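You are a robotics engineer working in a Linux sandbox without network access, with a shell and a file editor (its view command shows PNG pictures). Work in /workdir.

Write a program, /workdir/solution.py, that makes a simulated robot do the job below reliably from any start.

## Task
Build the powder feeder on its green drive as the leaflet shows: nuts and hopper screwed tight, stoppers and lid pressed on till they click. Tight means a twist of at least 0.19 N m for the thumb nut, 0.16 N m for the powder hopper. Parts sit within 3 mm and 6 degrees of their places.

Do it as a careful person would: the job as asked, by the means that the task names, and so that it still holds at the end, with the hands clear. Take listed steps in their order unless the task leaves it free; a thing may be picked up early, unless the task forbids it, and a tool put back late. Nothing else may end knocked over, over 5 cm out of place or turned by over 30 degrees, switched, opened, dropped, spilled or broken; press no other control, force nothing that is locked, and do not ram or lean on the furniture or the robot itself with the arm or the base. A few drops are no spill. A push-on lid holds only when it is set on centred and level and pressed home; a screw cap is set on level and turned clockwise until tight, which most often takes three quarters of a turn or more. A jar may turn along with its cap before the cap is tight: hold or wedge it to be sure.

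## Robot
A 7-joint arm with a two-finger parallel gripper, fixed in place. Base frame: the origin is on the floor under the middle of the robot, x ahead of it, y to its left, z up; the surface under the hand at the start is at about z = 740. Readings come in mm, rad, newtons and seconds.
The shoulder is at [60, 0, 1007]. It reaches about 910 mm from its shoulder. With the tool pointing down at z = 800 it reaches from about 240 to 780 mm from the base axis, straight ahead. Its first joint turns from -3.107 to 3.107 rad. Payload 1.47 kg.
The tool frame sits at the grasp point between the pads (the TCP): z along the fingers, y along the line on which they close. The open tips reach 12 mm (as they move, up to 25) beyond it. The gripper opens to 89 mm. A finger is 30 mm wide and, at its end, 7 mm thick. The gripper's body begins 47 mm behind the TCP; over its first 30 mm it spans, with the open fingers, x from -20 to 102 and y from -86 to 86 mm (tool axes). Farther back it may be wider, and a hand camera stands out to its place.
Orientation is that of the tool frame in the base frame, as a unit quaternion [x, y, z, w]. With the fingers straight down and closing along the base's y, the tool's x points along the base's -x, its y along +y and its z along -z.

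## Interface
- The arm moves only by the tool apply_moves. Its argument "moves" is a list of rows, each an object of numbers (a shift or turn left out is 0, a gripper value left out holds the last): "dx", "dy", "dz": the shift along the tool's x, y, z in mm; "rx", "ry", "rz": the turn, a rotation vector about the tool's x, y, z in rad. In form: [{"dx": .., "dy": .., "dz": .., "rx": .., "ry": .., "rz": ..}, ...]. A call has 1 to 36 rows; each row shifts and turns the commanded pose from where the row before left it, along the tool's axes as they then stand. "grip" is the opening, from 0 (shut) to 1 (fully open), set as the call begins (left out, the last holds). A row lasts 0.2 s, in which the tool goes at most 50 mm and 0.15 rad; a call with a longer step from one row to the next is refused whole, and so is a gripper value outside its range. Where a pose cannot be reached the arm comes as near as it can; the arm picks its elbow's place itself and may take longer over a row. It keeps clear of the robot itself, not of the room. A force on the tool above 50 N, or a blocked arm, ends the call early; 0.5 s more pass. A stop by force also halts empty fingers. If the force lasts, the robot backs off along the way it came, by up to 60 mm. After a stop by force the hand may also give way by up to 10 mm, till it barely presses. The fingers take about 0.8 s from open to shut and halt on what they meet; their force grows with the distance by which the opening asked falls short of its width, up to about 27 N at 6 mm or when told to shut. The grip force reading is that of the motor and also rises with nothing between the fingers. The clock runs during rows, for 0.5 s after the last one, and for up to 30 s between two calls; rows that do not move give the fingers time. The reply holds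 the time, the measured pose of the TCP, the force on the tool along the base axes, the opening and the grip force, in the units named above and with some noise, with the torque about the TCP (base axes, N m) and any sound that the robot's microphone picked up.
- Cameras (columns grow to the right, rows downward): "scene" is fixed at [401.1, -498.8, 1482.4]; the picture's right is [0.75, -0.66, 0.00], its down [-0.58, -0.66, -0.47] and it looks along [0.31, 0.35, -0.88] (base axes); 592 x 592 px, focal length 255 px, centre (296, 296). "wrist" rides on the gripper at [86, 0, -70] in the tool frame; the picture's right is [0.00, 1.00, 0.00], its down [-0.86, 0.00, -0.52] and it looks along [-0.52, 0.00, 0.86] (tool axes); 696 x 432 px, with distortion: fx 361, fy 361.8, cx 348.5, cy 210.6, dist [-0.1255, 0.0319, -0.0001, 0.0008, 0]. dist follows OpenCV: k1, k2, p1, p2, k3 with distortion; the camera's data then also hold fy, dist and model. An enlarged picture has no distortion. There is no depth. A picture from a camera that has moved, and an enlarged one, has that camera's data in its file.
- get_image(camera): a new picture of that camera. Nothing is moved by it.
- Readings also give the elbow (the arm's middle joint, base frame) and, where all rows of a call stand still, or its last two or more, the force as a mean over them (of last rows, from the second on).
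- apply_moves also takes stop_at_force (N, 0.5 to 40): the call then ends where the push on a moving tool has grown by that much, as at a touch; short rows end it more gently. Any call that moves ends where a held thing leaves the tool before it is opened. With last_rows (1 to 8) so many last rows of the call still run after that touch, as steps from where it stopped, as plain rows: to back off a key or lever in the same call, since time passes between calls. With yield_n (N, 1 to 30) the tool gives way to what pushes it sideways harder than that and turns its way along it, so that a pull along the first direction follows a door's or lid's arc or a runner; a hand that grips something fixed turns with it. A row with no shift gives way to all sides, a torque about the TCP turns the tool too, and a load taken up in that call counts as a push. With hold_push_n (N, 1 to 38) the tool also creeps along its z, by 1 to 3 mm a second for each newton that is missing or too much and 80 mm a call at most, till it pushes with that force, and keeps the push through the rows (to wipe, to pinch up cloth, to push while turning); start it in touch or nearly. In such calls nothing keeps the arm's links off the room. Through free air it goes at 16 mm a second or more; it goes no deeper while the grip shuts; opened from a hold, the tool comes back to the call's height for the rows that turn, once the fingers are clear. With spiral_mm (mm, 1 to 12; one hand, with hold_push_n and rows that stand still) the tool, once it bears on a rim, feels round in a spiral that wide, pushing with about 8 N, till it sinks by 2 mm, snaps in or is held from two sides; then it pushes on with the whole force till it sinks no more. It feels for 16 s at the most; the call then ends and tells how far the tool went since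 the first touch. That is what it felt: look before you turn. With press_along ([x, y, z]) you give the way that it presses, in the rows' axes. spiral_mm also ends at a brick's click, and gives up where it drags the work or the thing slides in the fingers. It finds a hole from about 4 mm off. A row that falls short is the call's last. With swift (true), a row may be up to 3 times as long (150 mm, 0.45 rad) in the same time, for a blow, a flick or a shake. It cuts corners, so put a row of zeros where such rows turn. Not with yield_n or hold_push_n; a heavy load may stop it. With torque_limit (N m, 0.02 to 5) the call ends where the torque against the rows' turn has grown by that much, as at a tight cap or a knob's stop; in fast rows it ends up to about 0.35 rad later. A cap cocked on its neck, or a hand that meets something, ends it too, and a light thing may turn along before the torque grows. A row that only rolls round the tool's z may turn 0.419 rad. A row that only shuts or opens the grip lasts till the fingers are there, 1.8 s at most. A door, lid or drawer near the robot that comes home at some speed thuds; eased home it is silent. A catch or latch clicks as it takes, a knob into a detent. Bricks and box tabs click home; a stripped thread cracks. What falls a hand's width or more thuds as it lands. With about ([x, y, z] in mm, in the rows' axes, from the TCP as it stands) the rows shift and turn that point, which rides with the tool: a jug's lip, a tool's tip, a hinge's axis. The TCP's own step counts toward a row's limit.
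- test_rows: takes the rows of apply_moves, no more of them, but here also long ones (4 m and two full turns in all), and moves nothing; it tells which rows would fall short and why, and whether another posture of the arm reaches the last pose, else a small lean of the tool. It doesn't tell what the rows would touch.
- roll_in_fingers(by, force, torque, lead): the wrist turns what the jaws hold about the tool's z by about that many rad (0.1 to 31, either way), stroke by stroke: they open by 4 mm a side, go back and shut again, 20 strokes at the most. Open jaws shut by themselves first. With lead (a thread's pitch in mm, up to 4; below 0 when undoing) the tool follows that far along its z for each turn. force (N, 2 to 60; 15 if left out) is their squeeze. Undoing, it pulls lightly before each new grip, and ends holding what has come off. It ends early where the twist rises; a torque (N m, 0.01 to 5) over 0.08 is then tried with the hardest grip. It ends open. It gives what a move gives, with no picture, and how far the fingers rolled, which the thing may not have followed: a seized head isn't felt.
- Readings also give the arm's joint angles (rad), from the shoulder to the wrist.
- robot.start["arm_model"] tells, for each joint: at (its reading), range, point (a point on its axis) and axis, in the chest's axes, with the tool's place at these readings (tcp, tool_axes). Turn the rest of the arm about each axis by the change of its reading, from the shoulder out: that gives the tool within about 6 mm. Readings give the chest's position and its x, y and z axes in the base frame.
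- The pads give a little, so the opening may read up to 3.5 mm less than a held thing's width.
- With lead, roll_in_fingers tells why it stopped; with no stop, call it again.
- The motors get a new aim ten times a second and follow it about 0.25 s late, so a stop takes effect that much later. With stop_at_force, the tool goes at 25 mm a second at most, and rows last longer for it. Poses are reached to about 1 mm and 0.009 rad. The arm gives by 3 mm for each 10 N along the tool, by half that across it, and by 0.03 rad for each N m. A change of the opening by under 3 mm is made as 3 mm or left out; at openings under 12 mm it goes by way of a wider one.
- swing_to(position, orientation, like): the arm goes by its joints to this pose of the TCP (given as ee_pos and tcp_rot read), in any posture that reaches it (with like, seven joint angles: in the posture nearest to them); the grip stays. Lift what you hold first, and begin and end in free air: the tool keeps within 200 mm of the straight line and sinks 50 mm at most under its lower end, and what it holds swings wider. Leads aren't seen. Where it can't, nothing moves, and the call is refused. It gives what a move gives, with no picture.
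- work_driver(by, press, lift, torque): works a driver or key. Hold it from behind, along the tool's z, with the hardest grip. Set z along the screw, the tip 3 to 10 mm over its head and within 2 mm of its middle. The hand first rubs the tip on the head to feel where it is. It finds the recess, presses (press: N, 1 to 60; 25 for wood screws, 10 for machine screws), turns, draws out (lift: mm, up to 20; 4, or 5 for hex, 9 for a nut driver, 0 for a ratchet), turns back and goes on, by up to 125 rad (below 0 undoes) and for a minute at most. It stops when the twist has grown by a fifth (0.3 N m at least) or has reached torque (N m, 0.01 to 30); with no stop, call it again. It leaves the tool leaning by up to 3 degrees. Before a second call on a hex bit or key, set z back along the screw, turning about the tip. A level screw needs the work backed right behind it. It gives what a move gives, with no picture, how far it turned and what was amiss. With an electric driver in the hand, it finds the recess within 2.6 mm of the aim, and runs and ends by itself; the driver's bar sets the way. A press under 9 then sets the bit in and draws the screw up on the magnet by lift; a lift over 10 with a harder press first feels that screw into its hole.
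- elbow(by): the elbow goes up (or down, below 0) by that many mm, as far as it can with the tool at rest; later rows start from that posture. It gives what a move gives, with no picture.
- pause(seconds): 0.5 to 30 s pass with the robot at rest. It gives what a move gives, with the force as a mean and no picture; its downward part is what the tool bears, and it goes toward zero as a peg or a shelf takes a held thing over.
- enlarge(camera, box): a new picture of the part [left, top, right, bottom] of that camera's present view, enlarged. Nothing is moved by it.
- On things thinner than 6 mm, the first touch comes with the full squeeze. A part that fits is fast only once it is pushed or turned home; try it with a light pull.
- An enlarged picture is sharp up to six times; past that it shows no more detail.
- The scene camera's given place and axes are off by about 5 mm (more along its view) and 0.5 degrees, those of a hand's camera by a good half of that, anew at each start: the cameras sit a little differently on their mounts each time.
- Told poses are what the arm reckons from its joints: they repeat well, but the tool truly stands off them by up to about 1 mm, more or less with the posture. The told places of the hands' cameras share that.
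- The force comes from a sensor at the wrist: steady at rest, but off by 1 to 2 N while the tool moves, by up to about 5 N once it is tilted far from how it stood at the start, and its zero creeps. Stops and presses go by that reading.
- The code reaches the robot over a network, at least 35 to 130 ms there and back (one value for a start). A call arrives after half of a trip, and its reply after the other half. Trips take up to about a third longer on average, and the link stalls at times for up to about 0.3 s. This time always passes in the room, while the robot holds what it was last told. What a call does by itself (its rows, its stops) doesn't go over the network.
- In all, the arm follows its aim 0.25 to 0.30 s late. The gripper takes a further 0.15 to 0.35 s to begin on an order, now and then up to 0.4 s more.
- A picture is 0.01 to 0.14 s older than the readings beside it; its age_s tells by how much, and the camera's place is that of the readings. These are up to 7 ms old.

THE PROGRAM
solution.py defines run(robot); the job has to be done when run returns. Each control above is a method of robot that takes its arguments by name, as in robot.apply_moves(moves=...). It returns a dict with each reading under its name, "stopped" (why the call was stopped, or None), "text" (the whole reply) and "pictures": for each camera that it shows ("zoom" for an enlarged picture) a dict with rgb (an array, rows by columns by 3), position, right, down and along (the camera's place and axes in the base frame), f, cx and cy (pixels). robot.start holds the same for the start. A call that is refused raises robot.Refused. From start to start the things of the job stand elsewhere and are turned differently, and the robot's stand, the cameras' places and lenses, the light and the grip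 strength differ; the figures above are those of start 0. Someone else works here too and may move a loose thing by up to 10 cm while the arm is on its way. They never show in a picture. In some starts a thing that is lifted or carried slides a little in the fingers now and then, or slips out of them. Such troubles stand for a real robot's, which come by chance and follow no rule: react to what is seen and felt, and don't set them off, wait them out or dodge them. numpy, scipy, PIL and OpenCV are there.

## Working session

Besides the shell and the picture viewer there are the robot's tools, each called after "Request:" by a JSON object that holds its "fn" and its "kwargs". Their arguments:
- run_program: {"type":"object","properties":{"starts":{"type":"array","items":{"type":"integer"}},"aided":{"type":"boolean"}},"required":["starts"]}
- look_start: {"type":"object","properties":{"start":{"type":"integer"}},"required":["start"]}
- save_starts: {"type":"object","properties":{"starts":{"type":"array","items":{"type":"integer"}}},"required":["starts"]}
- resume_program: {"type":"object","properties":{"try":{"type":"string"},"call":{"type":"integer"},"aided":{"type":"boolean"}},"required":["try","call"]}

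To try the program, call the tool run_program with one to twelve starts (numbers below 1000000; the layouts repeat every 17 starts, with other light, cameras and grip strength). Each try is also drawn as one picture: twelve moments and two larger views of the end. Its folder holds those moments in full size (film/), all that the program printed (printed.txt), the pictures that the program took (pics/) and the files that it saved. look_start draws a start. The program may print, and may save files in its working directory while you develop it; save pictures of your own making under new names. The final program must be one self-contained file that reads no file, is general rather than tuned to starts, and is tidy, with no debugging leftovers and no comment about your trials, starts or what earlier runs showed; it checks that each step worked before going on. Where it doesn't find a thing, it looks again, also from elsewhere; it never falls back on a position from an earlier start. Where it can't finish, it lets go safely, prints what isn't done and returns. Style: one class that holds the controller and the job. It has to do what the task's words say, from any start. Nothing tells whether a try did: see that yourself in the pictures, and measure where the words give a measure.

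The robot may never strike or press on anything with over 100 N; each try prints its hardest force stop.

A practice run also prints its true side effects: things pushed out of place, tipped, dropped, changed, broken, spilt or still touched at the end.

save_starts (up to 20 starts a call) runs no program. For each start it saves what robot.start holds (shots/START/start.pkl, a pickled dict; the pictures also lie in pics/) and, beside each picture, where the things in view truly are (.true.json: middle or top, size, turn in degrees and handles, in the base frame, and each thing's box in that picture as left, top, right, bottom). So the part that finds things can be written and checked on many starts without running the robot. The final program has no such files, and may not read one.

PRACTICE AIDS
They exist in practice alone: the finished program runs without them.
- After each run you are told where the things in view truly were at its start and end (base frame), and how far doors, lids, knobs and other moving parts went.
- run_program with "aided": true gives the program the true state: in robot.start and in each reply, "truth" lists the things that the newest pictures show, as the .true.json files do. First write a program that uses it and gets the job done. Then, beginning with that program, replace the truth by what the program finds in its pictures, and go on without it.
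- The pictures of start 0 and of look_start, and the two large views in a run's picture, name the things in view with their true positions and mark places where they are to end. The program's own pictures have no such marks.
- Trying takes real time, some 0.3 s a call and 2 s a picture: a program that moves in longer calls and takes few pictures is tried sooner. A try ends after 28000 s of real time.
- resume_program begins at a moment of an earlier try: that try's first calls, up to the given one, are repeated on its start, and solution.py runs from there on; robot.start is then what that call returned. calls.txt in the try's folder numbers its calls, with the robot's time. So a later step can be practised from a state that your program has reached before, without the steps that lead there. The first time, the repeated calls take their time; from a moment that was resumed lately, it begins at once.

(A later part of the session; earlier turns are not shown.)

```bash
cd /workdir; sed -n 356,760p dev/main.py
```

```text
def edge_strength(view, pixels, normals, blur):
    """How much more the picture changes along the normals than across them, against its grain."""
    if blur not in view.slopes:
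        image = np.sqrt(view.rgb.astype(np.float32) + 6)
        slopes = [ndimage.gaussian_filter(image, (blur, blur, 0), order=order)
                  for order in ((0, 1, 0), (1, 0, 0))]
        grain = 2.5 * np.median(np.abs(slopes[0][::3, ::3])) + 0.03 / blur
        view.slopes[blur] = np.concatenate(slopes, -1) / grain
    slopes = view.slopes[blur]
    gx, gy = sample(slopes[..., :3].copy(), pixels), sample(slopes[..., 3:].copy(), pixels)
    nx, ny = normals[..., :1], normals[..., 1:]
    along = np.sqrt(((gx * nx + gy * ny) ** 2).mean(-1))
    across = np.sqrt(((gx * ny - gy * nx) ** 2).mean(-1))
    return np.maximum(along - across, 0)


def shown_edges(view, kind, pose):
    """A part's visible edge points, with their pixels and their normals in the picture."""
    points, tangents = outline(kind, apply(inverse(pose), view.pose[:3, 3]))
    pixels = project(view, apply(pose, points))
    along = unit(project(view, apply(pose, points + 0.1 * tangents)) - pixels)
    keep = in_picture(view, pixels, 4) & ~behind_fingers(view, apply(pose, points))
    return points[keep], pixels[keep], along[keep][:, ::-1] * (1, -1)


def pixel_size(view, point):
    return (np.asarray(point) - view.pose[:3, 3]) @ view.pose[:3, 2] / view.fx


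def edge_scores(view, points, normals, trials, blur):
    """How well the picture bears out a part's edge points at each of the trial poses."""
    stride = len(points) // 250 + 1
    scores = []
    for batch in np.array_split(trials, len(trials) // 1500 + 1):
        pixels = project(view, apply_each(batch, points[::stride]))
        strength = edge_strength(view, pixels, normals[::stride], blur)
        scores.append((strength / (strength + 3)).mean(1))
    return np.concatenate(scores)


def search(view, kind, pose, shifts=(), turns=(), leans=()):
    """Searches, coarse to fine and either way, up to the given shifts, turns about the top and leans about the foot."""
    ranges = np.array([(*v, 0, 0, 0) for v in shifts] + [(0, 0, 0, *v) for v in turns]
                      + [(*np.cross(np.radians(v), kind.height * pose[:3, 2]), *v) for v in leans], float)
    while True:
        points, pixels, normals = shown_edges(view, kind, pose)
        if len(points) < 20:
            return pose
        probes = project(view, apply_each(moved(kind, pose, ranges / 50), points))
        spans = 50 * np.percentile(np.abs(((probes - pixels) * normals).sum(-1)), 90, axis=1) + 1e-6
        step = 1.0
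        while np.prod(2 * np.round(spans / step) + 1) > 4000:
            step *= 1.15
        amounts = np.stack(np.meshgrid(*(steps_within(1, step / span) for span in spans)), -1)
        trials = moved(kind, pose, amounts.reshape(-1, len(spans)) @ ranges)
        blur = float(np.clip(2 ** np.round(np.log2(step * .75)), 1, 8))
        pose = trials[edge_scores(view, points, normals, trials, blur).argmax()]
        if step == 1:
            return pose
        ranges = ranges * np.minimum(1.6 * step / spans, 1)[:, None]


def moved(kind, pose, changes):
    """The poses that a part has after these shifts and turns about its top."""
    top = apply(pose, (0, 0, kind.height))
    spins = Rotation.from_rotvec(changes[:, 3:], degrees=True).as_matrix()
    poses = np.tile(np.eye(4), (len(changes), 1, 1))
    poses[:, :3, :3] = spins @ pose[:3, :3]
    poses[:, :3, 3] = top + changes[:, :3] + spins @ (pose[:3, 3] - top)
    return poses


def steps_within(limit, step):
    count = int(limit / step + 0.5)
    return np.arange(-count, count + 1) * step


def sight(view, kind, pose):
    """The direction in which the camera sees a part's top."""
    return unit(apply(pose, (0, 0, kind.height)) - view.pose[:3, 3])


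def slide_search(view, kind, pose, radius, depth=0.0, spin=0.0):
    return search(view, kind, pose, [(radius, 0, 0), (0, radius, 0), depth * sight(view, kind, pose)], [spin * UP])


def match_edges(view, kind, pose, reach):
    """Pairs each visible edge point with the nearest edge in the picture."""
    points, pixels, normals = shown_edges(view, kind, pose)
    if len(points) < 20:
        return Record(view=view, points=points[:0], pixels=pixels[:0], normals=normals[:0], count=20)
    offsets = np.arange(-reach, reach + 0.01, 0.25)
    strength = edge_strength(view, pixels[:, None] + offsets[:, None] * normals[:, None],
                             normals[:, None], 1.0)
    inner = strength[:, 1:-1]
    peaks = (inner >= strength[:, :-2]) & (inner > strength[:, 2:]) & (inner > 1.5)
    worth = np.where(peaks, np.sqrt(inner) / (1 + (2 * offsets[1:-1] / reach) ** 2), 0)
    found = peaks.any(1)
    pixels = pixels + offsets[1:-1][worth.argmax(1), None] * normals
    return Record(view=view, points=points[found], pixels=pixels[found], normals=normals[found],
                  count=len(points))


def misfit(match, pose):
    return ((project(match.view, apply(pose, match.points)) - match.pixels) * match.normals).sum(1)


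def refine(views, kind, pose, freedom):
    """Fits a pose to the edges in some views. Gives it with the share of edges that agree.

    freedom: how far the pose may be expected to be off, in mm along and degrees about the part's axes.
    """
    start, amount, freedom = pose, np.zeros(6), np.array(freedom, float)

    def misfits(pose):
        return np.concatenate([misfit(match, pose) for match in matches])

    for reach in (3.0, 2.0, 1.5):
        matches = [match_edges(view, kind, pose, reach) for view in views]
        if len(misfits(pose)) < 12:
            return start, 0.0
        amount = least_squares(lambda a: np.r_[misfits(start @ nudge(a * freedom)), a],
                               amount, loss='soft_l1', f_scale=0.5).x
        pose = start @ nudge(amount * freedom)
    return pose, (np.abs(misfits(pose)) < 1).sum() / sum(match.count for match in matches)


def better_fit(view, kind, poses, freedom):
    """The best of the fits that start from each of the poses."""
    return max((refine([view], kind, pose, freedom) for pose in poses), key=lambda fit: fit[1])


def shrunk(view, point, cell):
    """The view with coarser pixels, each that many mm wide at the point."""
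    scale = min(pixel_size(view, point) / cell, 1)
    return Record(rgb=cv2.resize(view.rgb, None, fx=scale, fy=scale, interpolation=cv2.INTER_AREA),
                  fx=view.fx * scale, fy=view.fy * scale, cx=(view.cx + .5) * scale - .5,
                  cy=(view.cy + .5) * scale - .5, dist=view.dist, slopes={}, pose=view.pose, tool=view.tool,
                  gap=view.gap)


def attitudes(kind, heading):
    """The ways in which a part may lie, about 12 degrees apart."""
    spins = heading + (np.arange(-32, 33, 8) if kind.keyed else np.arange(0, kind.period or 1, 20))
    for tilt in range(0, 37 if kind.keyed else 97 if kind.reversible else 181, 12):
        for a in np.linspace(0, 2 * np.pi, int(30 * np.sin(np.radians(tilt))) + 1, endpoint=False):
            for spin in spins:
                yield turn(tilt * np.cos(a), tilt * np.sin(a)) @ turn(z=spin)


def lie_of(views, kind, guess):
    """Tries every attitude of a part near a guessed pose. Gives the best pose with its share of edges."""
    middle, cell = middle_of(kind, guess), max(kind.size / 50, 0.5)
    levels = [[shrunk(view, middle, cell / finer) for view in views] for finer in (1, 2, 4)]
    steps = 1.5 * np.arange(-12, 13)
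    offsets = np.stack(np.meshgrid(steps, steps), -1)[:, :, None]
    shifts = cell * np.stack(np.meshgrid(steps, steps, steps), -1).reshape(-1, 3)
    lookups = [(project(view, middle + shifts) - project(view, middle)) / 1.5 + 12 for view in levels[0]]
    found = []
    for attitude in attitudes(kind, heading_of(guess[:3, 0])):
        pose, scores = shift(*middle) @ attitude @ shift(z=-kind.height / 2), np.zeros(len(shifts))
        for view, lookup in zip(levels[0], lookups):
            _, pixels, normals = shown_edges(view, kind, pose)
            stride = len(pixels) // 100 + 1
            if len(pixels) >= 20:
                strength = edge_strength(view, pixels[::stride] + offsets, normals[::stride], 1.0)
                scores += sample((strength / (strength + 3)).mean(-1).astype(np.float32), lookup)
        found.append((shift(*shifts[scores.argmax()]) @ pose, scores.max()))
    poses = [pose for pose, _ in sorted(found, key=lambda fit: -fit[1])]
    for count, level in zip((24, 12, 6), levels):
        fits = [refine(level, kind, pose, (10, 10, 10, 10, 10, 10 if kind.period else 0))
                for pose in poses[:count] + [guess]]
        # A plain underside fits easily, so an attitude that explains more edges counts for more.
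        fits.sort(key=lambda fit: -fit[1] * len(shown_edges(level[0], kind, fit[0])[0]) ** 0.3)
        poses = [pose for pose, _ in fits]
    return fits[0]


def meeting_point(eyes, points, trust=0.2):
    """The point nearest to the lines of sight from the eyes through the points, and its distance from them."""
    across = [np.eye(3) - np.outer(ray, ray) for ray in unit(np.array(points) - eyes)]
    rows = np.vstack(across + [trust * np.eye(3)])
    wanted = np.concatenate([a @ eye for a, eye in zip(across, eyes)] + [trust * np.mean(points, axis=0)])
    point = np.linalg.lstsq(rows, wanted, rcond=None)[0]
    return point, np.linalg.norm(rows @ point - wanted)


# ---------------------------------------------------------------- finding things

CELL = 2.0
# Range of brightness, tint (red and blue over green) and its tolerance: logarithms, against the bench.
COLOURS = {
    'bench': ((-.5, .4), (0, 0), .06),
    'green': ((-.6, 0), (-.23, .01), .1),
    'tray': ((-.6, -.1), (.05, .15), .05),
    'metal': ((-.9, .9), (.12, .09), .06),
    'white': ((.25, .9), (.13, .05), .08),
    'black': ((-1.8, -.42), (.12, .1), .07),
    'brass': ((-.8, .6), (.33, -.65), .35),
    'red': ((-1.2, .1), (1, .03), .5),
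    'blue': ((-1, .2), (-.2, .52), .25),
    'paper': ((0, .9), (.15, 0), .07)}


def hues(kind):
    return {'metal' if colour in ('white', 'black') else colour for colour, *_ in kind.face[1:]}


def level_grid(window, z, spacing=CELL):
    x, y = np.meshgrid(np.arange(*window[0], spacing), np.arange(*window[1], spacing), indexing='ij')
    return np.stack([x, y, np.full(x.shape, z)], -1)


def add_tones(view):
    """Adds the picture's colours against the bench's, and the mask of what the fingers leave clear."""
    clear = np.ones(view.rgb.shape[:2], np.uint8)
    for box in hand_boxes(view.gap)[:8]:
        corners = np.stack(np.meshgrid(*box.T), -1).reshape(-1, 3)
        pixels = np.clip(project(view, apply(view.tool, corners)), -5000, 5000).astype(np.int32)
        cv2.fillConvexPoly(clear, cv2.convexHull(pixels), 0)
    view.clear = ndimage.binary_erosion(clear, iterations=10).astype(np.float32)
    tones = np.log(cv2.GaussianBlur(view.rgb.astype(np.float32), (0, 0), .7) + 8)
    pixels = project(view, level_grid(((420, 850), (-470, 350)), BENCH, 8))
    view.tones = tones - np.median(sample(tones, pixels[sample(view.clear, pixels) > .9]), axis=0)
    return view


def without(view, things):
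    """The view with the edges of some things toned down, so that they are not soon taken for another's."""
    weights = np.ones_like(view.clear)
    for thing in things:
        for x, y in shown_edges(view, thing.kind, thing.pose)[1].round().astype(int).tolist():
            cv2.circle(weights, (x, y), 2, .35, -1)
    return Record(**{**vars(view), 'clear': view.clear * weights})


def likeness(tones, colour):
    (dark, bright), (red, blue), tolerance = COLOURS[colour]
    r, g, b = np.moveaxis(tones, -1, 0)
    level = (r + g + b) / 3
    off = (((level - np.clip(level, dark, bright)) / .1) ** 2
           + ((r - g - red) ** 2 + (b - g - blue) ** 2) / tolerance ** 2)
    return 1 / (1 + off * off)


def laid_flat(views, grid):
    """Each view's tones on a level grid, with how clearly it sees the cells."""
    for view in views:
        pixels = project(view, grid)
        clear = sample(view.clear, pixels)
        if clear.any():
            yield sample(view.tones, pixels), clear


def evidence(views, grid, colours):
    """Maps of some colours, and of the edges' doubled direction, as the views agree on them."""
    maps = np.zeros((len(colours) + 3, *grid.shape[:2]), np.float32)
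    for tones, clear in laid_flat(views, grid):
        gx, gy = (cv2.Sobel(tones, -1, *order, scale=1 / 8) for order in ((0, 1), (1, 0)))
        xx, xy, yy = (np.einsum('ijk,ijk->ij', *pair) for pair in ((gx, gx), (gx, gy), (gy, gy)))
        seen, power = clear > .3, (xx + yy + .003) / np.maximum(clear, .3)
        maps += seen * np.array([*(likeness(tones, c) for c in colours), (xx - yy) / power, 2 * xy / power, seen])
    maps = maps[:-1] / (maps[-1] + .3)
    return dict(zip(colours, maps)), maps[-2:]


def face_score(kind, angle, colours, edges):
    """How well a part's face, turned by that angle, suits each cell of the maps."""
    height, *rings = kind.face
    half = int(np.linalg.norm(kind.shell[:, :2], axis=1).max() / CELL) + 2
    cells = apply(turn(z=-angle), level_grid([(-half * CELL, half * CELL + 1)] * 2, 0))
    score = 1.0
    for colour, inner, outer, x, y in rings:
        away = np.hypot(cells[..., 0] - x, cells[..., 1] - y)
        stencil = ((away >= inner) & (away <= outer)).astype(np.float32)
        score = score * np.maximum(correlate(colours[colour], stencil / stencil.sum()), 0) ** (1 / len(rings))
    points, tangents = (apply(turn(z=angle), np.vstack(column)) for column in zip(*kind.edges))
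    level = (np.abs(points[:, 2] - height) < 1.6) & (np.abs(tangents[:, 2]) < .1)
    doubled = 2 * np.arctan2(tangents[level, 1], tangents[level, 0])
    agreement = 0.0
    for field, weights in zip(edges, (-np.cos(doubled), -np.sin(doubled))):
        stencil = np.zeros(cells.shape[:2], np.float32)
        np.add.at(stencil, tuple((np.round(points[level, :2] / CELL).astype(int) + half).T), weights)
        agreement = agreement + correlate(field, stencil / level.sum())
    return score * np.maximum(agreement, 0)


def flank_score(kind, angle, colours, edges):
    """How well a part on its side, with its top toward that angle, suits each cell of the maps."""
    half = int(kind.size / 2 / CELL) + 3
    along, aside, _ = np.moveaxis(
        apply(turn(z=-angle), level_grid([(-half * CELL, half * CELL + 1)] * 2, 0)), -1, 0)
    widths = (kind.solid * np.arange(kind.solid.shape[1])).max(1) / 10
    width = np.interp(10 * (along + kind.height / 2), np.arange(len(widths)), widths, left=0, right=0)
    stencil = np.clip((width - np.abs(aside)) / CELL + .5, 0, width > 0).astype(np.float32)
    gx, gy = np.gradient(ndimage.gaussian_filter(stencil, .5))
    agreement = (correlate(edges[0], gx * gx - gy * gy) + correlate(edges[1], 2 * gx * gy)) / (gx * gx + gy * gy).sum()
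    return np.maximum(correlate(colours[kind.face[1][0]], stencil / stencil.sum()), 0) * np.maximum(agreement, 0)


def correlate(image, stencil):
    return cv2.filter2D(image, -1, stencil, borderType=cv2.BORDER_CONSTANT)


def sightings(views, kind, window, heights, lying=False):
    """The places in a window where a part seems to stand, or to lie, as (score, pose)."""
    found = []
    for z in heights:
        grid = level_grid(window, z + (kind.radius if lying else kind.face[0]))
        maps = evidence(views, grid, sorted({ring[0] for ring in kind.face[1:]}))
        for angle in (range(0, 360, 15) if lying
                      else np.arange(0, kind.period, 4) - kind.period / 2 if kind.keyed else (0,)):
            score = (flank_score if lying else face_score)(kind, angle, *maps)
            peaks = (score == cv2.dilate(score, np.ones((9, 9)))) & (score > max(.1, score.max() / 4))
            for peak, (x, y, _) in zip(score[peaks], grid[peaks]):
                spot = x, y, max(z, BENCH)
                found.append((peak, lying_at(kind, spot, angle) if lying else shift(*spot) @ turn(z=angle)))
    return found


def patches(views, kind, last):
    """The places round its last pose that have much of a part's colour, whatever the shape, as (score, pose)."""
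    colour, blur = kind.face[1][0], min(kind.size / 3, 34) / CELL
    window = [(middle - 220, middle + 220) for middle in last[:2, 3]]
    grids = np.array([level_grid(window, BENCH + z) for z in range(10, 171, 8)])
    score = ndimage.gaussian_filter([evidence(views, grid, [colour])[0][colour] ** 2 for grid in grids],
                                    (1, blur, blur), mode=('nearest', 'constant', 'constant'))
    peaks = (score == ndimage.maximum_filter(score, 9)) & (score > score.max() / 3)
    level = turn(z=heading_of(last[:3, 0])) @ shift(z=-kind.height / 2)
    return [(0.2 * peak / score.max(), shift(*point) @ level) for peak, point in zip(score[peaks], grids[peaks])]


def straight_run(points, least):
    """The longest straight run among some points on the bench, if it has that many of them.

    Gives the points along it and its normal, which points away from the robot.
    """
    if len(points) < least:
        return None
    angles = np.radians(np.arange(0, 360, .5))
    normals = np.c_[np.cos(angles), np.sin(angles), 0 * angles]
    strips = np.maximum(points @ normals.T // 8, 0).astype(int)
    votes = np.array([np.convolve(np.bincount(column, minlength=200), (1, 1))[2:200] for column in strips.T])
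    best, strip = np.unravel_index(votes.argmax(), votes.shape)
    run = points[np.abs(points @ normals[best] - 8 * (strip + 2)) < 9]
    if len(run) < least:
        return None
    middle = run.mean(0)
    along = np.linalg.svd(run - middle, full_matrices=False)[2][0]
    reach = (run - middle) @ along
    normal = np.cross(along, UP)
    steps = np.arange(reach.min() - 20, reach.max() + 20, 12)[:, None]
    return middle + steps * along, normal * np.sign(normal @ middle)


def tray_top(views):
    """Points all over the top of the parts tray, up to its edges."""
    grid = level_grid(WITHIN_REACH, BENCH + TRAY_HEIGHT)
    shown = ndimage.binary_opening(evidence(views, grid, ['tray'])[0]['tray'] > .5, np.ones((8, 8)))
    labels, count = ndimage.label(ndimage.binary_dilation(shown, iterations=8))
    if not count:
        return np.zeros((1, 3))
    cells = grid[shown & (labels == np.bincount(labels[shown]).argmax())]
    middle, size, angle = cv2.minAreaRect(cells[:, :2].astype(np.float32))
    x, y = np.meshgrid(*(np.linspace(-half, half, int(half / 2)) for half in np.array(size) / 2 + CELL))
    return apply(shift(*middle, BENCH + TRAY_HEIGHT) @ turn(z=angle), np.c_[x.ravel(), y.ravel(), 0 * x.ravel()])


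def surroundings(views):
    """Points of what bounds the work place: the neighbour's side of the yellow line, the leaflet and the wall."""
    bearings = np.radians(np.arange(-65, 65, .6))
    rays = np.c_[np.cos(bearings), np.sin(bearings), 0 * bearings]
    grid = rays[:, None] * np.arange(350.0, 1120, 4)[:, None] + BENCH * UP
    flat = [(tones, clear > .99) for tones, clear in laid_flat(views, grid)]
    seen = sum(mask for _, mask in flat)
    bench, paper, yellow = (sum(likeness(tones, colour) * mask for tones, mask in flat) / np.maximum(seen, 1)
                            for colour in ('bench', 'paper', 'brass'))
    labels, _ = ndimage.label(ndimage.binary_opening(bench > .4, np.ones((3, 3))))
    bench = (labels > 0) & (np.bincount(labels.ravel())[labels] > 1500)
    ends = {True: [], False: []}
    for ray in np.flatnonzero(bench.any(1)):
        last = np.flatnonzero(bench[ray])[-1]
        if (seen[ray, last:last + 9] > 0).sum() == 9:
            ends[bool(paper[ray, last + 1:last + 6].max() > .8)].append(grid[ray, last])
    sheets = [np.zeros((1, 3))]
    for points, least, start, slope, extent in (
            (grid[yellow > .5], 80, (15, 60), (1, 0), 200),
            (np.array(ends[True]), 15, (-4, 0), (.57, .82), 330),
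            (np.array(ends[False]), 15, (-4, 0), (0, 1), 700)):
        run = straight_run(points, least)
        if run is not None:
            for outward, up in start + np.arange(0, extent, 12)[:, None] * slope:
                sheets.append(run[0] + outward * run[1] + up * UP)
    return np.vstack(sheets)


# ---------------------------------------------------------------- controller and job

class FeederBuilder:
    """Drives the arm and builds the feeder."""

    def __init__(self, robot):
        self.robot = robot
```

```bash
cd /workdir; grep -h heard runs/045*/log.txt | sed 's/.*heard/heard/' | sort | uniq -c; cat dev/nutyaw.py; cd dev; ./py nutyaw.py 045_start311 045_start300 045_start304 045_start305 045_start312 045_start313 045_start314 045_start315 2>&1 | cut -c1-220 | tail -80
```

```text
     24 heard: snap
      1 heard: thud | stopped in row 19: the held thing left the tool; the commanded pose is now the measured one
import sys, glob, pickle
for run in sys.argv[1:]:
    last={}
    print(run)
    for f in sorted(glob.glob(f'/workdir/runs/{run}/v*.pkl')):
        import types
        d=pickle.load(open(f,'rb')); T=d['truth']
        if not T: continue
        T=T['things'] if isinstance(T,dict) else T
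        for t in T:
            if t['name']=='thumb nut' and abs(t['centre'][0]-650)<3 and min(abs(t['centre'][1]+19),abs(t['centre'][1]+141))<3 and t['centre'][2]<829:
                k='A' if t['centre'][1]>-80 else 'B'
                if abs(last.get(k,999)-t['yaw'])>0.5:
                    print('  ',f[-9:-4],k,t['centre'][2],t['yaw'],d['hint'] and d['hint'][0]); last[k]=t['yaw']
045_start311
   v0191 A 827.0 70.0 thumb nut
   v0227 B 826.0 62.0 thumb nut
   v0232 B 826.0 -87.0 thumb nut
   v0246 A 826.0 71.0 thumb nut
   v0251 A 826.0 60.0 thumb nut
   v0272 A 826.0 49.0 None
   v0309 B 826.0 -98.0 None
045_start300
   v0195 A 827.0 -44.0 thumb nut
   v0232 B 826.0 62.0 thumb nut
   v0237 B 826.0 -76.0 thumb nut
   v0247 A 826.0 38.0 thumb nut
   v0276 A 826.0 15.0 None
   v0320 B 826.0 -88.0 None
045_start304
   v0197 A 827.0 67.0 thumb nut
   v0231 B 826.0 63.0 thumb nut
   v0236 B 826.0 21.0 thumb nut
   v0246 A 826.0 -2.0 thumb nut
   v0289 B 826.0 22.0 None
   v0289 A 826.0 -52.0 None
   v0333 B 826.0 -18.0 None
   v0380 A 826.0 -71.0 None
   v0424 A 826.0 -86.0 None
   v0430 A 826.0 -87.0 chamber cover
   v0490 A 826.0 -86.0 red stopper
045_start305
   v0236 A 827.0 -117.0 thumb nut
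   v0270 B 826.0 83.0 thumb nut
   v0277 B 826.0 -57.0 thumb nut
   v0289 A 826.0 23.0 thumb nut
   v0312 A 826.0 13.0 None
   v0312 B 826.0 -56.0 None
   v0339 B 826.0 -67.0 None
   v0548 A 826.0 14.0 None
045_start312
   v0188 A 827.0 12.0 thumb nut
   v0224 B 826.0 58.0 thumb nut
   v0229 B 826.0 -88.0 thumb nut
   v0240 A 826.0 91.0 thumb nut
   v0248 A 826.0 72.0 thumb nut
   v0267 A 826.0 55.0 None
   v0311 B 826.0 -102.0 None
045_start313
   v0191 A 827.0 67.0 thumb nut
   v0227 B 826.0 62.0 thumb nut
   v0232 B 826.0 -94.0 thumb nut
   v0242 A 826.0 73.0 thumb nut
   v0258 A 826.0 70.0 None
   v0277 B 826.0 -98.0 None
045_start314
   v0199 A 827.0 68.0 thumb nut
   v0233 B 826.0 80.0 thumb nut
   v0239 B 826.0 -76.0 thumb nut
   v0249 A 826.0 80.0 thumb nut
   v0300 B 826.0 -83.0 None
045_start315
   v0201 A 827.0 -81.0 thumb nut
   v0234 B 826.0 61.0 thumb nut
   v0242 B 826.0 -82.0 thumb nut
   v0254 A 826.0 66.0 thumb nut
   v0274 A 826.0 51.0 None
   v0318 B 826.0 -95.0 None
```

```bash
cd /workdir; sed -n 760,1130p dev/main.py
```

```text
        self.robot = robot
        self.state = robot.start
        self.goal = self.tool()
        self.mount = np.zeros(6)
        self.lens = robot.start['pictures']['wrist']
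        self.things = [Record(kind=kind, pose=None, last=np.eye(4), fitted=False, upset=False, misses=[], failed=[])
                       for kind in KIT]
        self.drive = self.things[0]
        self.room = self.tray = self.cup = self.pegs = self.bare = np.zeros((1, 3))
        self.held = self.hold = self.grip = self.seen = None
        self.clicks = 0
        model = robot.start['arm_model']
        joints = np.array(model['point'], float)
        to_wrist = np.array(model['tool_axes']) @ (joints[4] - model['tcp'])
        self.shoulder = joints[1] + robot.start['chest position']
        self.wrist_back, self.wrist_aside = -to_wrist[2], np.hypot(*to_wrist[:2])
        self.upper_arm, self.forearm = np.linalg.norm(joints[3:5] - joints[[1, 3]], axis=1)
        self.crook = np.radians(angle_between(joints[4] - joints[3], model['axis'][4]))
        self.camera = inverse(self.tool()) @ camera_pose(self.lens)

    # ------------------------------------------------------------ moving

    def tool(self):
        pose = shift(*self.state['ee_pos'])
        pose[:3, :3] = Rotation.from_quat(self.state['tcp_rot']).as_matrix()
        return pose

    def gap(self):
        return self.state['finger_gap']

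    def command(self, control, **arguments):
        self.state = getattr(self.robot, control)(**arguments)
        self.clicks += 'heard: snap' in self.state['text'] or 'heard: click' in self.state['text']

    def check_hold(self):
        """Raises LookupError if the held part has left the fingers."""
        if self.held and self.gap() < self.hold.least:
            thing, self.held, self.goal = self.held, None, self.tool()
            thing.pose, thing.upset = self.goal @ self.grip, True
            raise LookupError(f'the {thing.kind.name} slipped out of the fingers')

    def follow(self, poses, step=45.0, swivel=8.0, rest=0, **options):
        """Goes through the poses in straight lines. Tells whether the tool got to the last."""
        rows, aims, at = [], [], self.goal
        for start, pose in zip([self.goal] + poses, poses):
            count = int(max(np.linalg.norm((pose - start)[:3, 3]) / step, turn_between(start, pose) / swivel) + 0.99)
            for index in range(count):
                # Rows are sent in round figures; what that leaves over is made up in the next one.
                change = inverse(at) @ between(start, pose, (index + 1) / count)
                values = np.r_[change[:3, 3].round(1), Rotation.from_matrix(change[:3, :3]).as_rotvec().round(3)]
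                rows.append(dict(zip(('dx', 'dy', 'dz', 'rx', 'ry', 'rz'), values.tolist())))
                at = at @ shift(*values[:3]) @ turn(*np.degrees(values[3:]))
                aims.append(at)
        rows += [{'dz': 0.0}] * rest
        aims += [at] * rest
        for first in range(0, len(rows), 36):
            self.command('apply_moves', moves=rows[first:first + 36], **options)
            self.goal = aims[first:first + 36][-1]
            self.check_hold()
            if self.state['stopped'] or 'out of reach' in self.state['text']:
                self.goal = self.tool()
                return False
        return True

    def go(self, poses, **options):
        """Follows the poses through free air, and raises LookupError if the tool stays short of the last."""
        if not self.follow(poses, **options) and (
                self.state['stopped'] or np.linalg.norm((self.tool() - poses[-1])[:3, 3]) > 4):
            raise LookupError('the arm did not get through')

    def settle(self, pose, tolerance=0.5):
        """Goes to a pose in free air and trims what the arm's servos leave over."""
        self.go([pose], step=20, rest=2)
        for _ in range(3):
            error = (pose - self.tool())[:3, 3]
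            if np.hypot(*error[:2]) < tolerance:
                break
            self.follow([shift(*(error * (0.7, 0.7, 0))) @ self.goal], rest=2)

    def set_gap(self, gap):
        self.follow([], rest=4, grip=float(np.clip(gap / FULL_GAP, 0, 1)))

    def feel_down(self, distance, force, step=1.0):
        """Lowers the tool by up to that distance. Tells whether it touched something."""
        return not self.follow([shift(z=-distance) @ self.goal], step=step, stop_at_force=force)

    def bearing(self, point):
        return heading_of(np.asarray(point)[:2] - self.shoulder[:2])

    def posture(self, pose):
        """How the arm stands, with its elbow up, at a pose of the tool."""
        axis, back = pose[:3, 2], pose[:3, 3] - self.wrist_back * pose[:3, 2]
        along = back - self.shoulder
        for _ in range(4):
            aside = unit(along - (along @ axis) * axis)
            wrist = back - self.wrist_aside * aside
            span = wrist - self.shoulder
            reach = np.sqrt(span @ span)
            corner = (self.forearm ** 2 + reach ** 2 - self.upper_arm ** 2) / (2 * self.forearm * reach)
            pitch = np.arcsin(span[2] / reach) - np.arccos(min(corner, 1)) - self.crook
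            level = unit(span * (1, 1, 0))
            along = np.cos(pitch) * level + np.sin(pitch) * UP
        downturn = axis @ (np.sin(pitch) * level - np.cos(pitch) * UP)
        return Record(wrist=wrist, along=along, slack=self.upper_arm + self.forearm - reach,
                      bend=angle_between(along, axis) * (downturn > -0.1), wound=aside @ pose[:3, 0] < -0.92)

    def strain(self, pose):
        """What a pose costs if the arm is nearly stretched or the wrist nearly straight; infinite out of reach."""
        arm = self.posture(pose)
        if arm.slack < 3 or arm.bend < 9 or arm.wound:
            return np.inf
        return 100 * (arm.slack < EASY_SLACK) + 60 * (arm.bend < EASY_BEND)

    def eased(self, pose):
        """The pose, drawn toward the shoulder and righted till it does not strain the arm."""
        inward = unit((self.shoulder - pose[:3, 3]) * (1, 1, 0))
        for _ in range(100):
            arm = self.posture(pose)
            if arm.slack < EASY_SLACK:
                pose = shift(*(3 * inward)) @ pose
            elif arm.bend < EASY_BEND:
                pose = pose @ turn(*(2 * unit(np.cross(UP, inward @ pose[:3, :3]))))
            else:
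                break
        return pose

    def obstacles(self, *ignored):
        shells = [apply(thing.pose, thing.kind.shell) for thing in self.things
                  if thing.pose is not None and thing is not self.held
                  and not any(thing is other for other in ignored)]
        return np.vstack(shells + [self.room, self.tray, self.cup, self.pegs])

    def clearance(self, pose, gap, points):
        """The least distance, up to 25, of the hand, wrist and forearm from the points and the bench."""
        boxes = hand_boxes(gap)
        local = apply(inverse(pose), points)
        local = local[((local > boxes.min((0, 1)) - 25) & (local < boxes.max((0, 1)) + 25)).all(1), None]
        beyond = np.maximum(boxes[:, 0] - local, local - boxes[:, 1])
        least = (np.linalg.norm(np.maximum(beyond, 0), axis=2) + np.minimum(beyond.max(2), 0)).min(initial=25)
        least = min(least, (boxes[8:] * pose[2, :3]).min(1).sum(1).min() + pose[2, 3] - BENCH)
        arm = self.posture(pose)
        for centre in ((arm.wrist + apply(pose, (0, 0, 40 - self.wrist_back))) / 2,
                       *(arm.wrist - back * arm.along for back in (0, 70, 140))):
            offsets = points - centre
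            least = min(least, np.sqrt(np.einsum('ij,ij->i', offsets, offsets).min(initial=1e6)) - 58,
                        centre[2] - BENCH - 58)
        return least

    def load_clearance(self, pose, points):
        """How high the held part passes over the points near it."""
        if self.held is None:
            return 100.0
        shell = apply(pose @ self.grip, self.held.kind.shell)
        low, high = shell.min(0) - 12, shell.max(0) + 12
        near = ((points > low) & (points < high))[:, :2].all(1)
        return shell[:, 2].min() - points[near, 2].max(initial=BENCH)

    def crossing(self, start, end):
        """Poses on a level way between two poses; the hand turns without passing its end stop."""
        turns = [wrap(heading_of(p[:3, 1]) + 90 - self.bearing(p[:3, 3])) + self.bearing(p[:3, 3])
                 for p in (start, end)]
        bare = [shift(*p[:3, 3]) @ turn(z=-a) @ shift(*-p[:3, 3]) @ p for p, a in zip((start, end), turns)]
        count = int(max(np.linalg.norm((end - start)[:3, 3]) / 40, abs(turns[1] - turns[0]) / 15)) + 1
        way = []
        for share in np.linspace(0, 1, count + 1):
            pose = between(*bare, share)
            pose[:3, :3] = turn(z=np.interp(share, (0, 1), turns))[:3, :3] @ pose[:3, :3]
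            way.append(pose)
        return way

    def route(self, start, end, gap):
        """The lowest free way from straight over one pose to straight over another.

        Where the hand has no room to turn, the way bends toward the middle of the bench.
        """
        points = self.obstacles()
        margin = min(12, *(self.clearance(self.eased(shift(z=200) @ pose), width, points) - 2
                           for pose, width in ((start, self.gap()), (start, gap), (end, gap))))

        def is_clear(pose, width):
            return self.clearance(pose, width, points) > max(margin, 0) and self.load_clearance(pose, points) > 12

        for pull in (0, 0.3, 0.6):
            stops = [start, *(shift(y=-pull * pose[1, 3]) @ pose for pose in (start, end)), end]
            level = [pose for a, b in zip(stops, stops[1:]) for pose in self.crossing(a, b)]
            for height in np.arange(min(start[2, 3], end[2, 3]), LOOKOUT + 100, 12):
                way = []
                for pose in level:
                    way.append(self.eased(shift(z=max(height - pose[2, 3], 0)) @ pose))
                    if not is_clear(way[-1], gap):
                        break
                else:
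                    if all(is_clear(way[0], width) for width in np.linspace(self.gap(), gap, 3)):
                        return way
        raise LookupError('there is no free way for the hand')

    def travel(self, end, gap=None):
        """Goes to a pose in free air, passing over whatever stands in between, with the fingers set to the gap."""
        self.raise_elbow()
        self.goal = between(self.goal, self.tool(), 0.35)
        way = self.route(self.goal, end, self.gap() if gap is None else gap)
        if gap is not None and abs(gap - self.gap()) > 2:
            self.go(way[:1])
            self.set_gap(gap)
        self.go(way + [end], step=45 if self.held is None else 25, rest=3)

    def raise_elbow(self):
        if abs(self.state['joint angles'][2]) > 0.55:
            self.command('elbow', by=150)
            self.goal = self.tool()

    def swing_home(self):
        """Takes the usual posture, high over the middle of the bench."""
        self.command('swing_to', position=HOME[:3, 3].tolist(), like=[0, 0, 0, 1.9, 0, 1.1, 0],
                     orientation=Rotation.from_matrix(HOME[:3, :3]).as_quat().tolist())
        self.goal = self.tool()

    # ------------------------------------------------------------ looking

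    def view_of(self, picture):
        """A hand camera's picture with its pose; the picture's own axes are finer than the tool's reading."""
        tool = self.tool()
        if picture is not self.lens:
            tool[:3, :3] = (camera_pose(picture) @ inverse(self.camera))[:3, :3]
        told = tool @ self.camera
        return Record(rgb=np.asarray(picture['rgb'], np.uint8), told=told, pose=told @ nudge(self.mount),
                      fx=picture['f'], fy=picture.get('fy', picture['f']), cx=picture['cx'],
                      cy=picture['cy'], dist=picture.get('dist'), slopes={}, tool=tool, gap=self.gap())

    def wide_view(self):
        return self.view_of(self.robot.get_image(camera='wrist')['pictures']['wrist'])

    def close_view(self, points, margin):
        """An enlarged picture of the points and a margin round them."""
        camera = self.view_of(self.lens)
        pixels = project(camera, points)
        border = margin / pixel_size(camera, points.mean(0))
        size = np.array(camera.rgb.shape[1::-1])
        half = np.minimum(np.maximum(np.ptp(pixels, axis=0) / 2 + border, size / 12), size / 2)
        middle = np.clip((pixels.min(0) + pixels.max(0)) / 2, half, size - half)
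        box = np.r_[middle - half, middle + half].astype(int).tolist()
        return self.view_of(self.robot.enlarge(camera='wrist', box=box)['pictures']['zoom'])

    def view_part(self, kind, pose, margin):
        return self.close_view(apply(pose, np.vstack([edge[0] for edge in kind.edges])), margin)

    def viewpoint(self, point, distance, gap=FULL_GAP, heading=0.0, lean=0.0, below=0.0, aside=0.0):
        """A free tool pose that has the point that far off, so many degrees below and beside the picture's middle."""
        points, ray = self.obstacles(), self.camera @ turn(x=-below) @ turn(y=aside)
        offsets = points[np.linalg.norm(points - point, axis=1) > 60] - point

        def screening(pose):
            line = unit(apply(pose, self.camera[:3, 3]) - point)
            return 40 * ((offsets @ line > 0) & (np.linalg.norm(np.cross(offsets, line), axis=1) < 10)).any()

        options = [(extra / 2 + abs(swing) + abs(tilt - lean),
                    shift(*point) @ downward(self.bearing(point) + heading + swing, tilt)
                    @ shift(*-apply(ray, (0, 0, distance + extra))))
                   for extra, swing, tilt in product((0, 20, 45, 80, 130, 190), (0, -25, 25, -55, 55, -90, 90),
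                                                     np.arange(lean % 4 - 16, 60, 4))]
        best = self.cheapest(options, gap, points, least=15, sequel=screening)
        if best is None:
            raise LookupError('there is no room to look from')
        return best.pose

    def look_round(self, aside=0.0):
        """Wide pictures of the whole work place, from places high above it."""
        views = []
        for radius, lean, bearings in ((640, 42, (14, -9, -32)), (500, 25, (-34, -8, 18)), (380, 15, (30, -30))):
            for bearing in bearings:
                self.travel(shift(*self.shoulder[:2]) @ turn(z=bearing + aside)
                            @ shift(radius, 0, LOOKOUT) @ downward(0, lean), FULL_GAP)
                views.append(add_tones(self.wide_view()))
        return views

    def is_free(self, thing, pose):
        """Tells whether a thing could be at this pose: on the own side of the bench, and not within another.

        One that was upset may lie on any large thing, and against any that it cannot be mistaken for.
        """
        point = middle_of(thing.kind, pose) if thing.upset else pose[:3, 3]
        for other in self.things:
            if other is thing or other.pose is None or thing.upset and not hues(other.kind) & hues(thing.kind):
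                continue
            local = apply(inverse(other.pose), point)
            shell = other.kind.shell[other.kind.shell[:, 2] >= 0, :2]
            ceiling = other.kind.face[0] + (-1 if thing.upset and other.kind.size > LARGE else 30)
            within = (((local[:2] > shell.min(0)) & (local[:2] < shell.max(0))).all() if other.kind.keyed
                      else np.linalg.norm(local[:2]) < np.linalg.norm(shell, axis=1).max() + 3)
            if within and -45 < local[2] < ceiling:
                return False
        return np.linalg.norm((self.room - point)[:, :2], axis=1).min() > 10

    def likeliest(self, thing, views):
        """The pose at which the views show a thing best; one that was upset may lie anywhere, and anyhow."""
        kind = thing.kind
        heights = [DRIVE_HEIGHT] if kind is DRIVE else [0] if kind is COVER else np.arange(0, 33, 4)
        searches = [(WITHIN_REACH, heights)]
        if thing.upset:
            views = [without(view, [other for other in self.things if other.fitted]) for view in views]
            x, y = self.drive.pose[:2, 3]
            searches = [(WITHIN_REACH, np.arange(-4 * min(kind.face[0] // 8, 5), 41, 4)),
                        (((x - 110, x + 110), (y - 140, y + 140)), np.arange(44, 181 if kind is STIRRER else 105, 4))]
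        found = patches(views, kind, thing.last) if thing.upset and kind.size > LARGE else []
        for window, heights in searches:
            for lying in (False, True) if thing.upset and kind.lies else (False,):
                found += sightings(views, kind, window, BENCH + np.array(heights), lying)

        def weight(score, pose):
            middle = middle_of(kind, pose)[:2]
            misses = sum(np.linalg.norm(middle - miss[:2]) < 5 + kind.size / 4 for miss in thing.misses)
            near = np.exp(-(np.linalg.norm(middle - middle_of(kind, thing.last)[:2]) / 120) ** 2)
            return score * 0.3 ** misses * (1 + near)

        for score, pose in sorted(((weight(*sighting), sighting[1]) for sighting in found), key=lambda pair: -pair[0]):
            if score > 0.12 and self.is_free(thing, pose):
                self.note('found', kind.name, pose[:3, 3], heading_of(pose[:3, 0]), tilt_of(pose), score)
                return pose
        return None

    def locate(self, views):
        """Finds all things that are still loose in the views, and the tray with its bare pegs.

        A small part that was upset is the most easily mistaken, so it is looked for last.
        """
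        loose = sorted((thing for thing in self.things if not thing.fitted),
                       key=lambda thing: thing.upset and thing.kind.size < LARGE)
        for thing in loose:
            if thing.pose is not None and not thing.misses:
                thing.last = thing.pose
            thing.pose = None
        for thing in loose:
            thing.pose = self.likeliest(thing, views)
        self.tray = tray_top(views)
        grid = level_grid(WITHIN_REACH, BENCH + TRAY_HEIGHT + PEG_HEIGHT)
        pegs = grid[evidence(views, grid, ['metal'])[0]['metal'] > .5]
        pegs = pegs[KDTree(self.tray[:, :2]).query(pegs[:, :2])[0] < 3]
        parts = [apply(thing.pose, thing.kind.shell) for thing in self.things if thing.pose is not None]
        self.pegs = pegs[KDTree(np.vstack(parts + [self.room])[:, :2]).query(pegs[:, :2])[0] > 6]

    def survey(self):
        """Finds the drive, the parts and what bounds the work place, and calibrates the hand camera."""
        self.swing_home()
        views = []
        for aside in (0, -6, 4):
            views += self.look_round(aside)
            self.room = surroundings(views)
            self.locate(views)
            if all(thing.pose is not None for thing in self.things):
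                break
        if self.drive.pose is None:
            raise RuntimeError('the drive was not found')
        self.calibrate()
        self.drive.fitted = True
        for view in views:
            view.pose = view.told @ nudge(self.mount)
        for thing in self.things[1:]:
            thing.pose = None
        self.room = surroundings(views)
        self.locate(views)
        for thing in self.things:
            if thing.kind is STIRRER and thing.pose is not None:
                self.cup = apply(thing.pose, circle(0, 0, 28, 41, 6)[0])
        grid = level_grid(WITHIN_REACH, BENCH, 10)
        self.bare = grid[ndimage.binary_erosion(evidence(views, grid, ['bench'])[0]['bench'] > .5, iterations=5)]

    def calibrate(self):
        """Finds how the camera truly sits on the hand, and the drive's exact pose, from views all round it."""
        drive, views, poses = self.drive, [], []
        for distance, heading, lean, below in (
                (230, 0, 20, -8), (260, 0, 0, -18), (175, 0, 0, 14), (190, 0, 40, 4), (200, -55, 0, -14),
```

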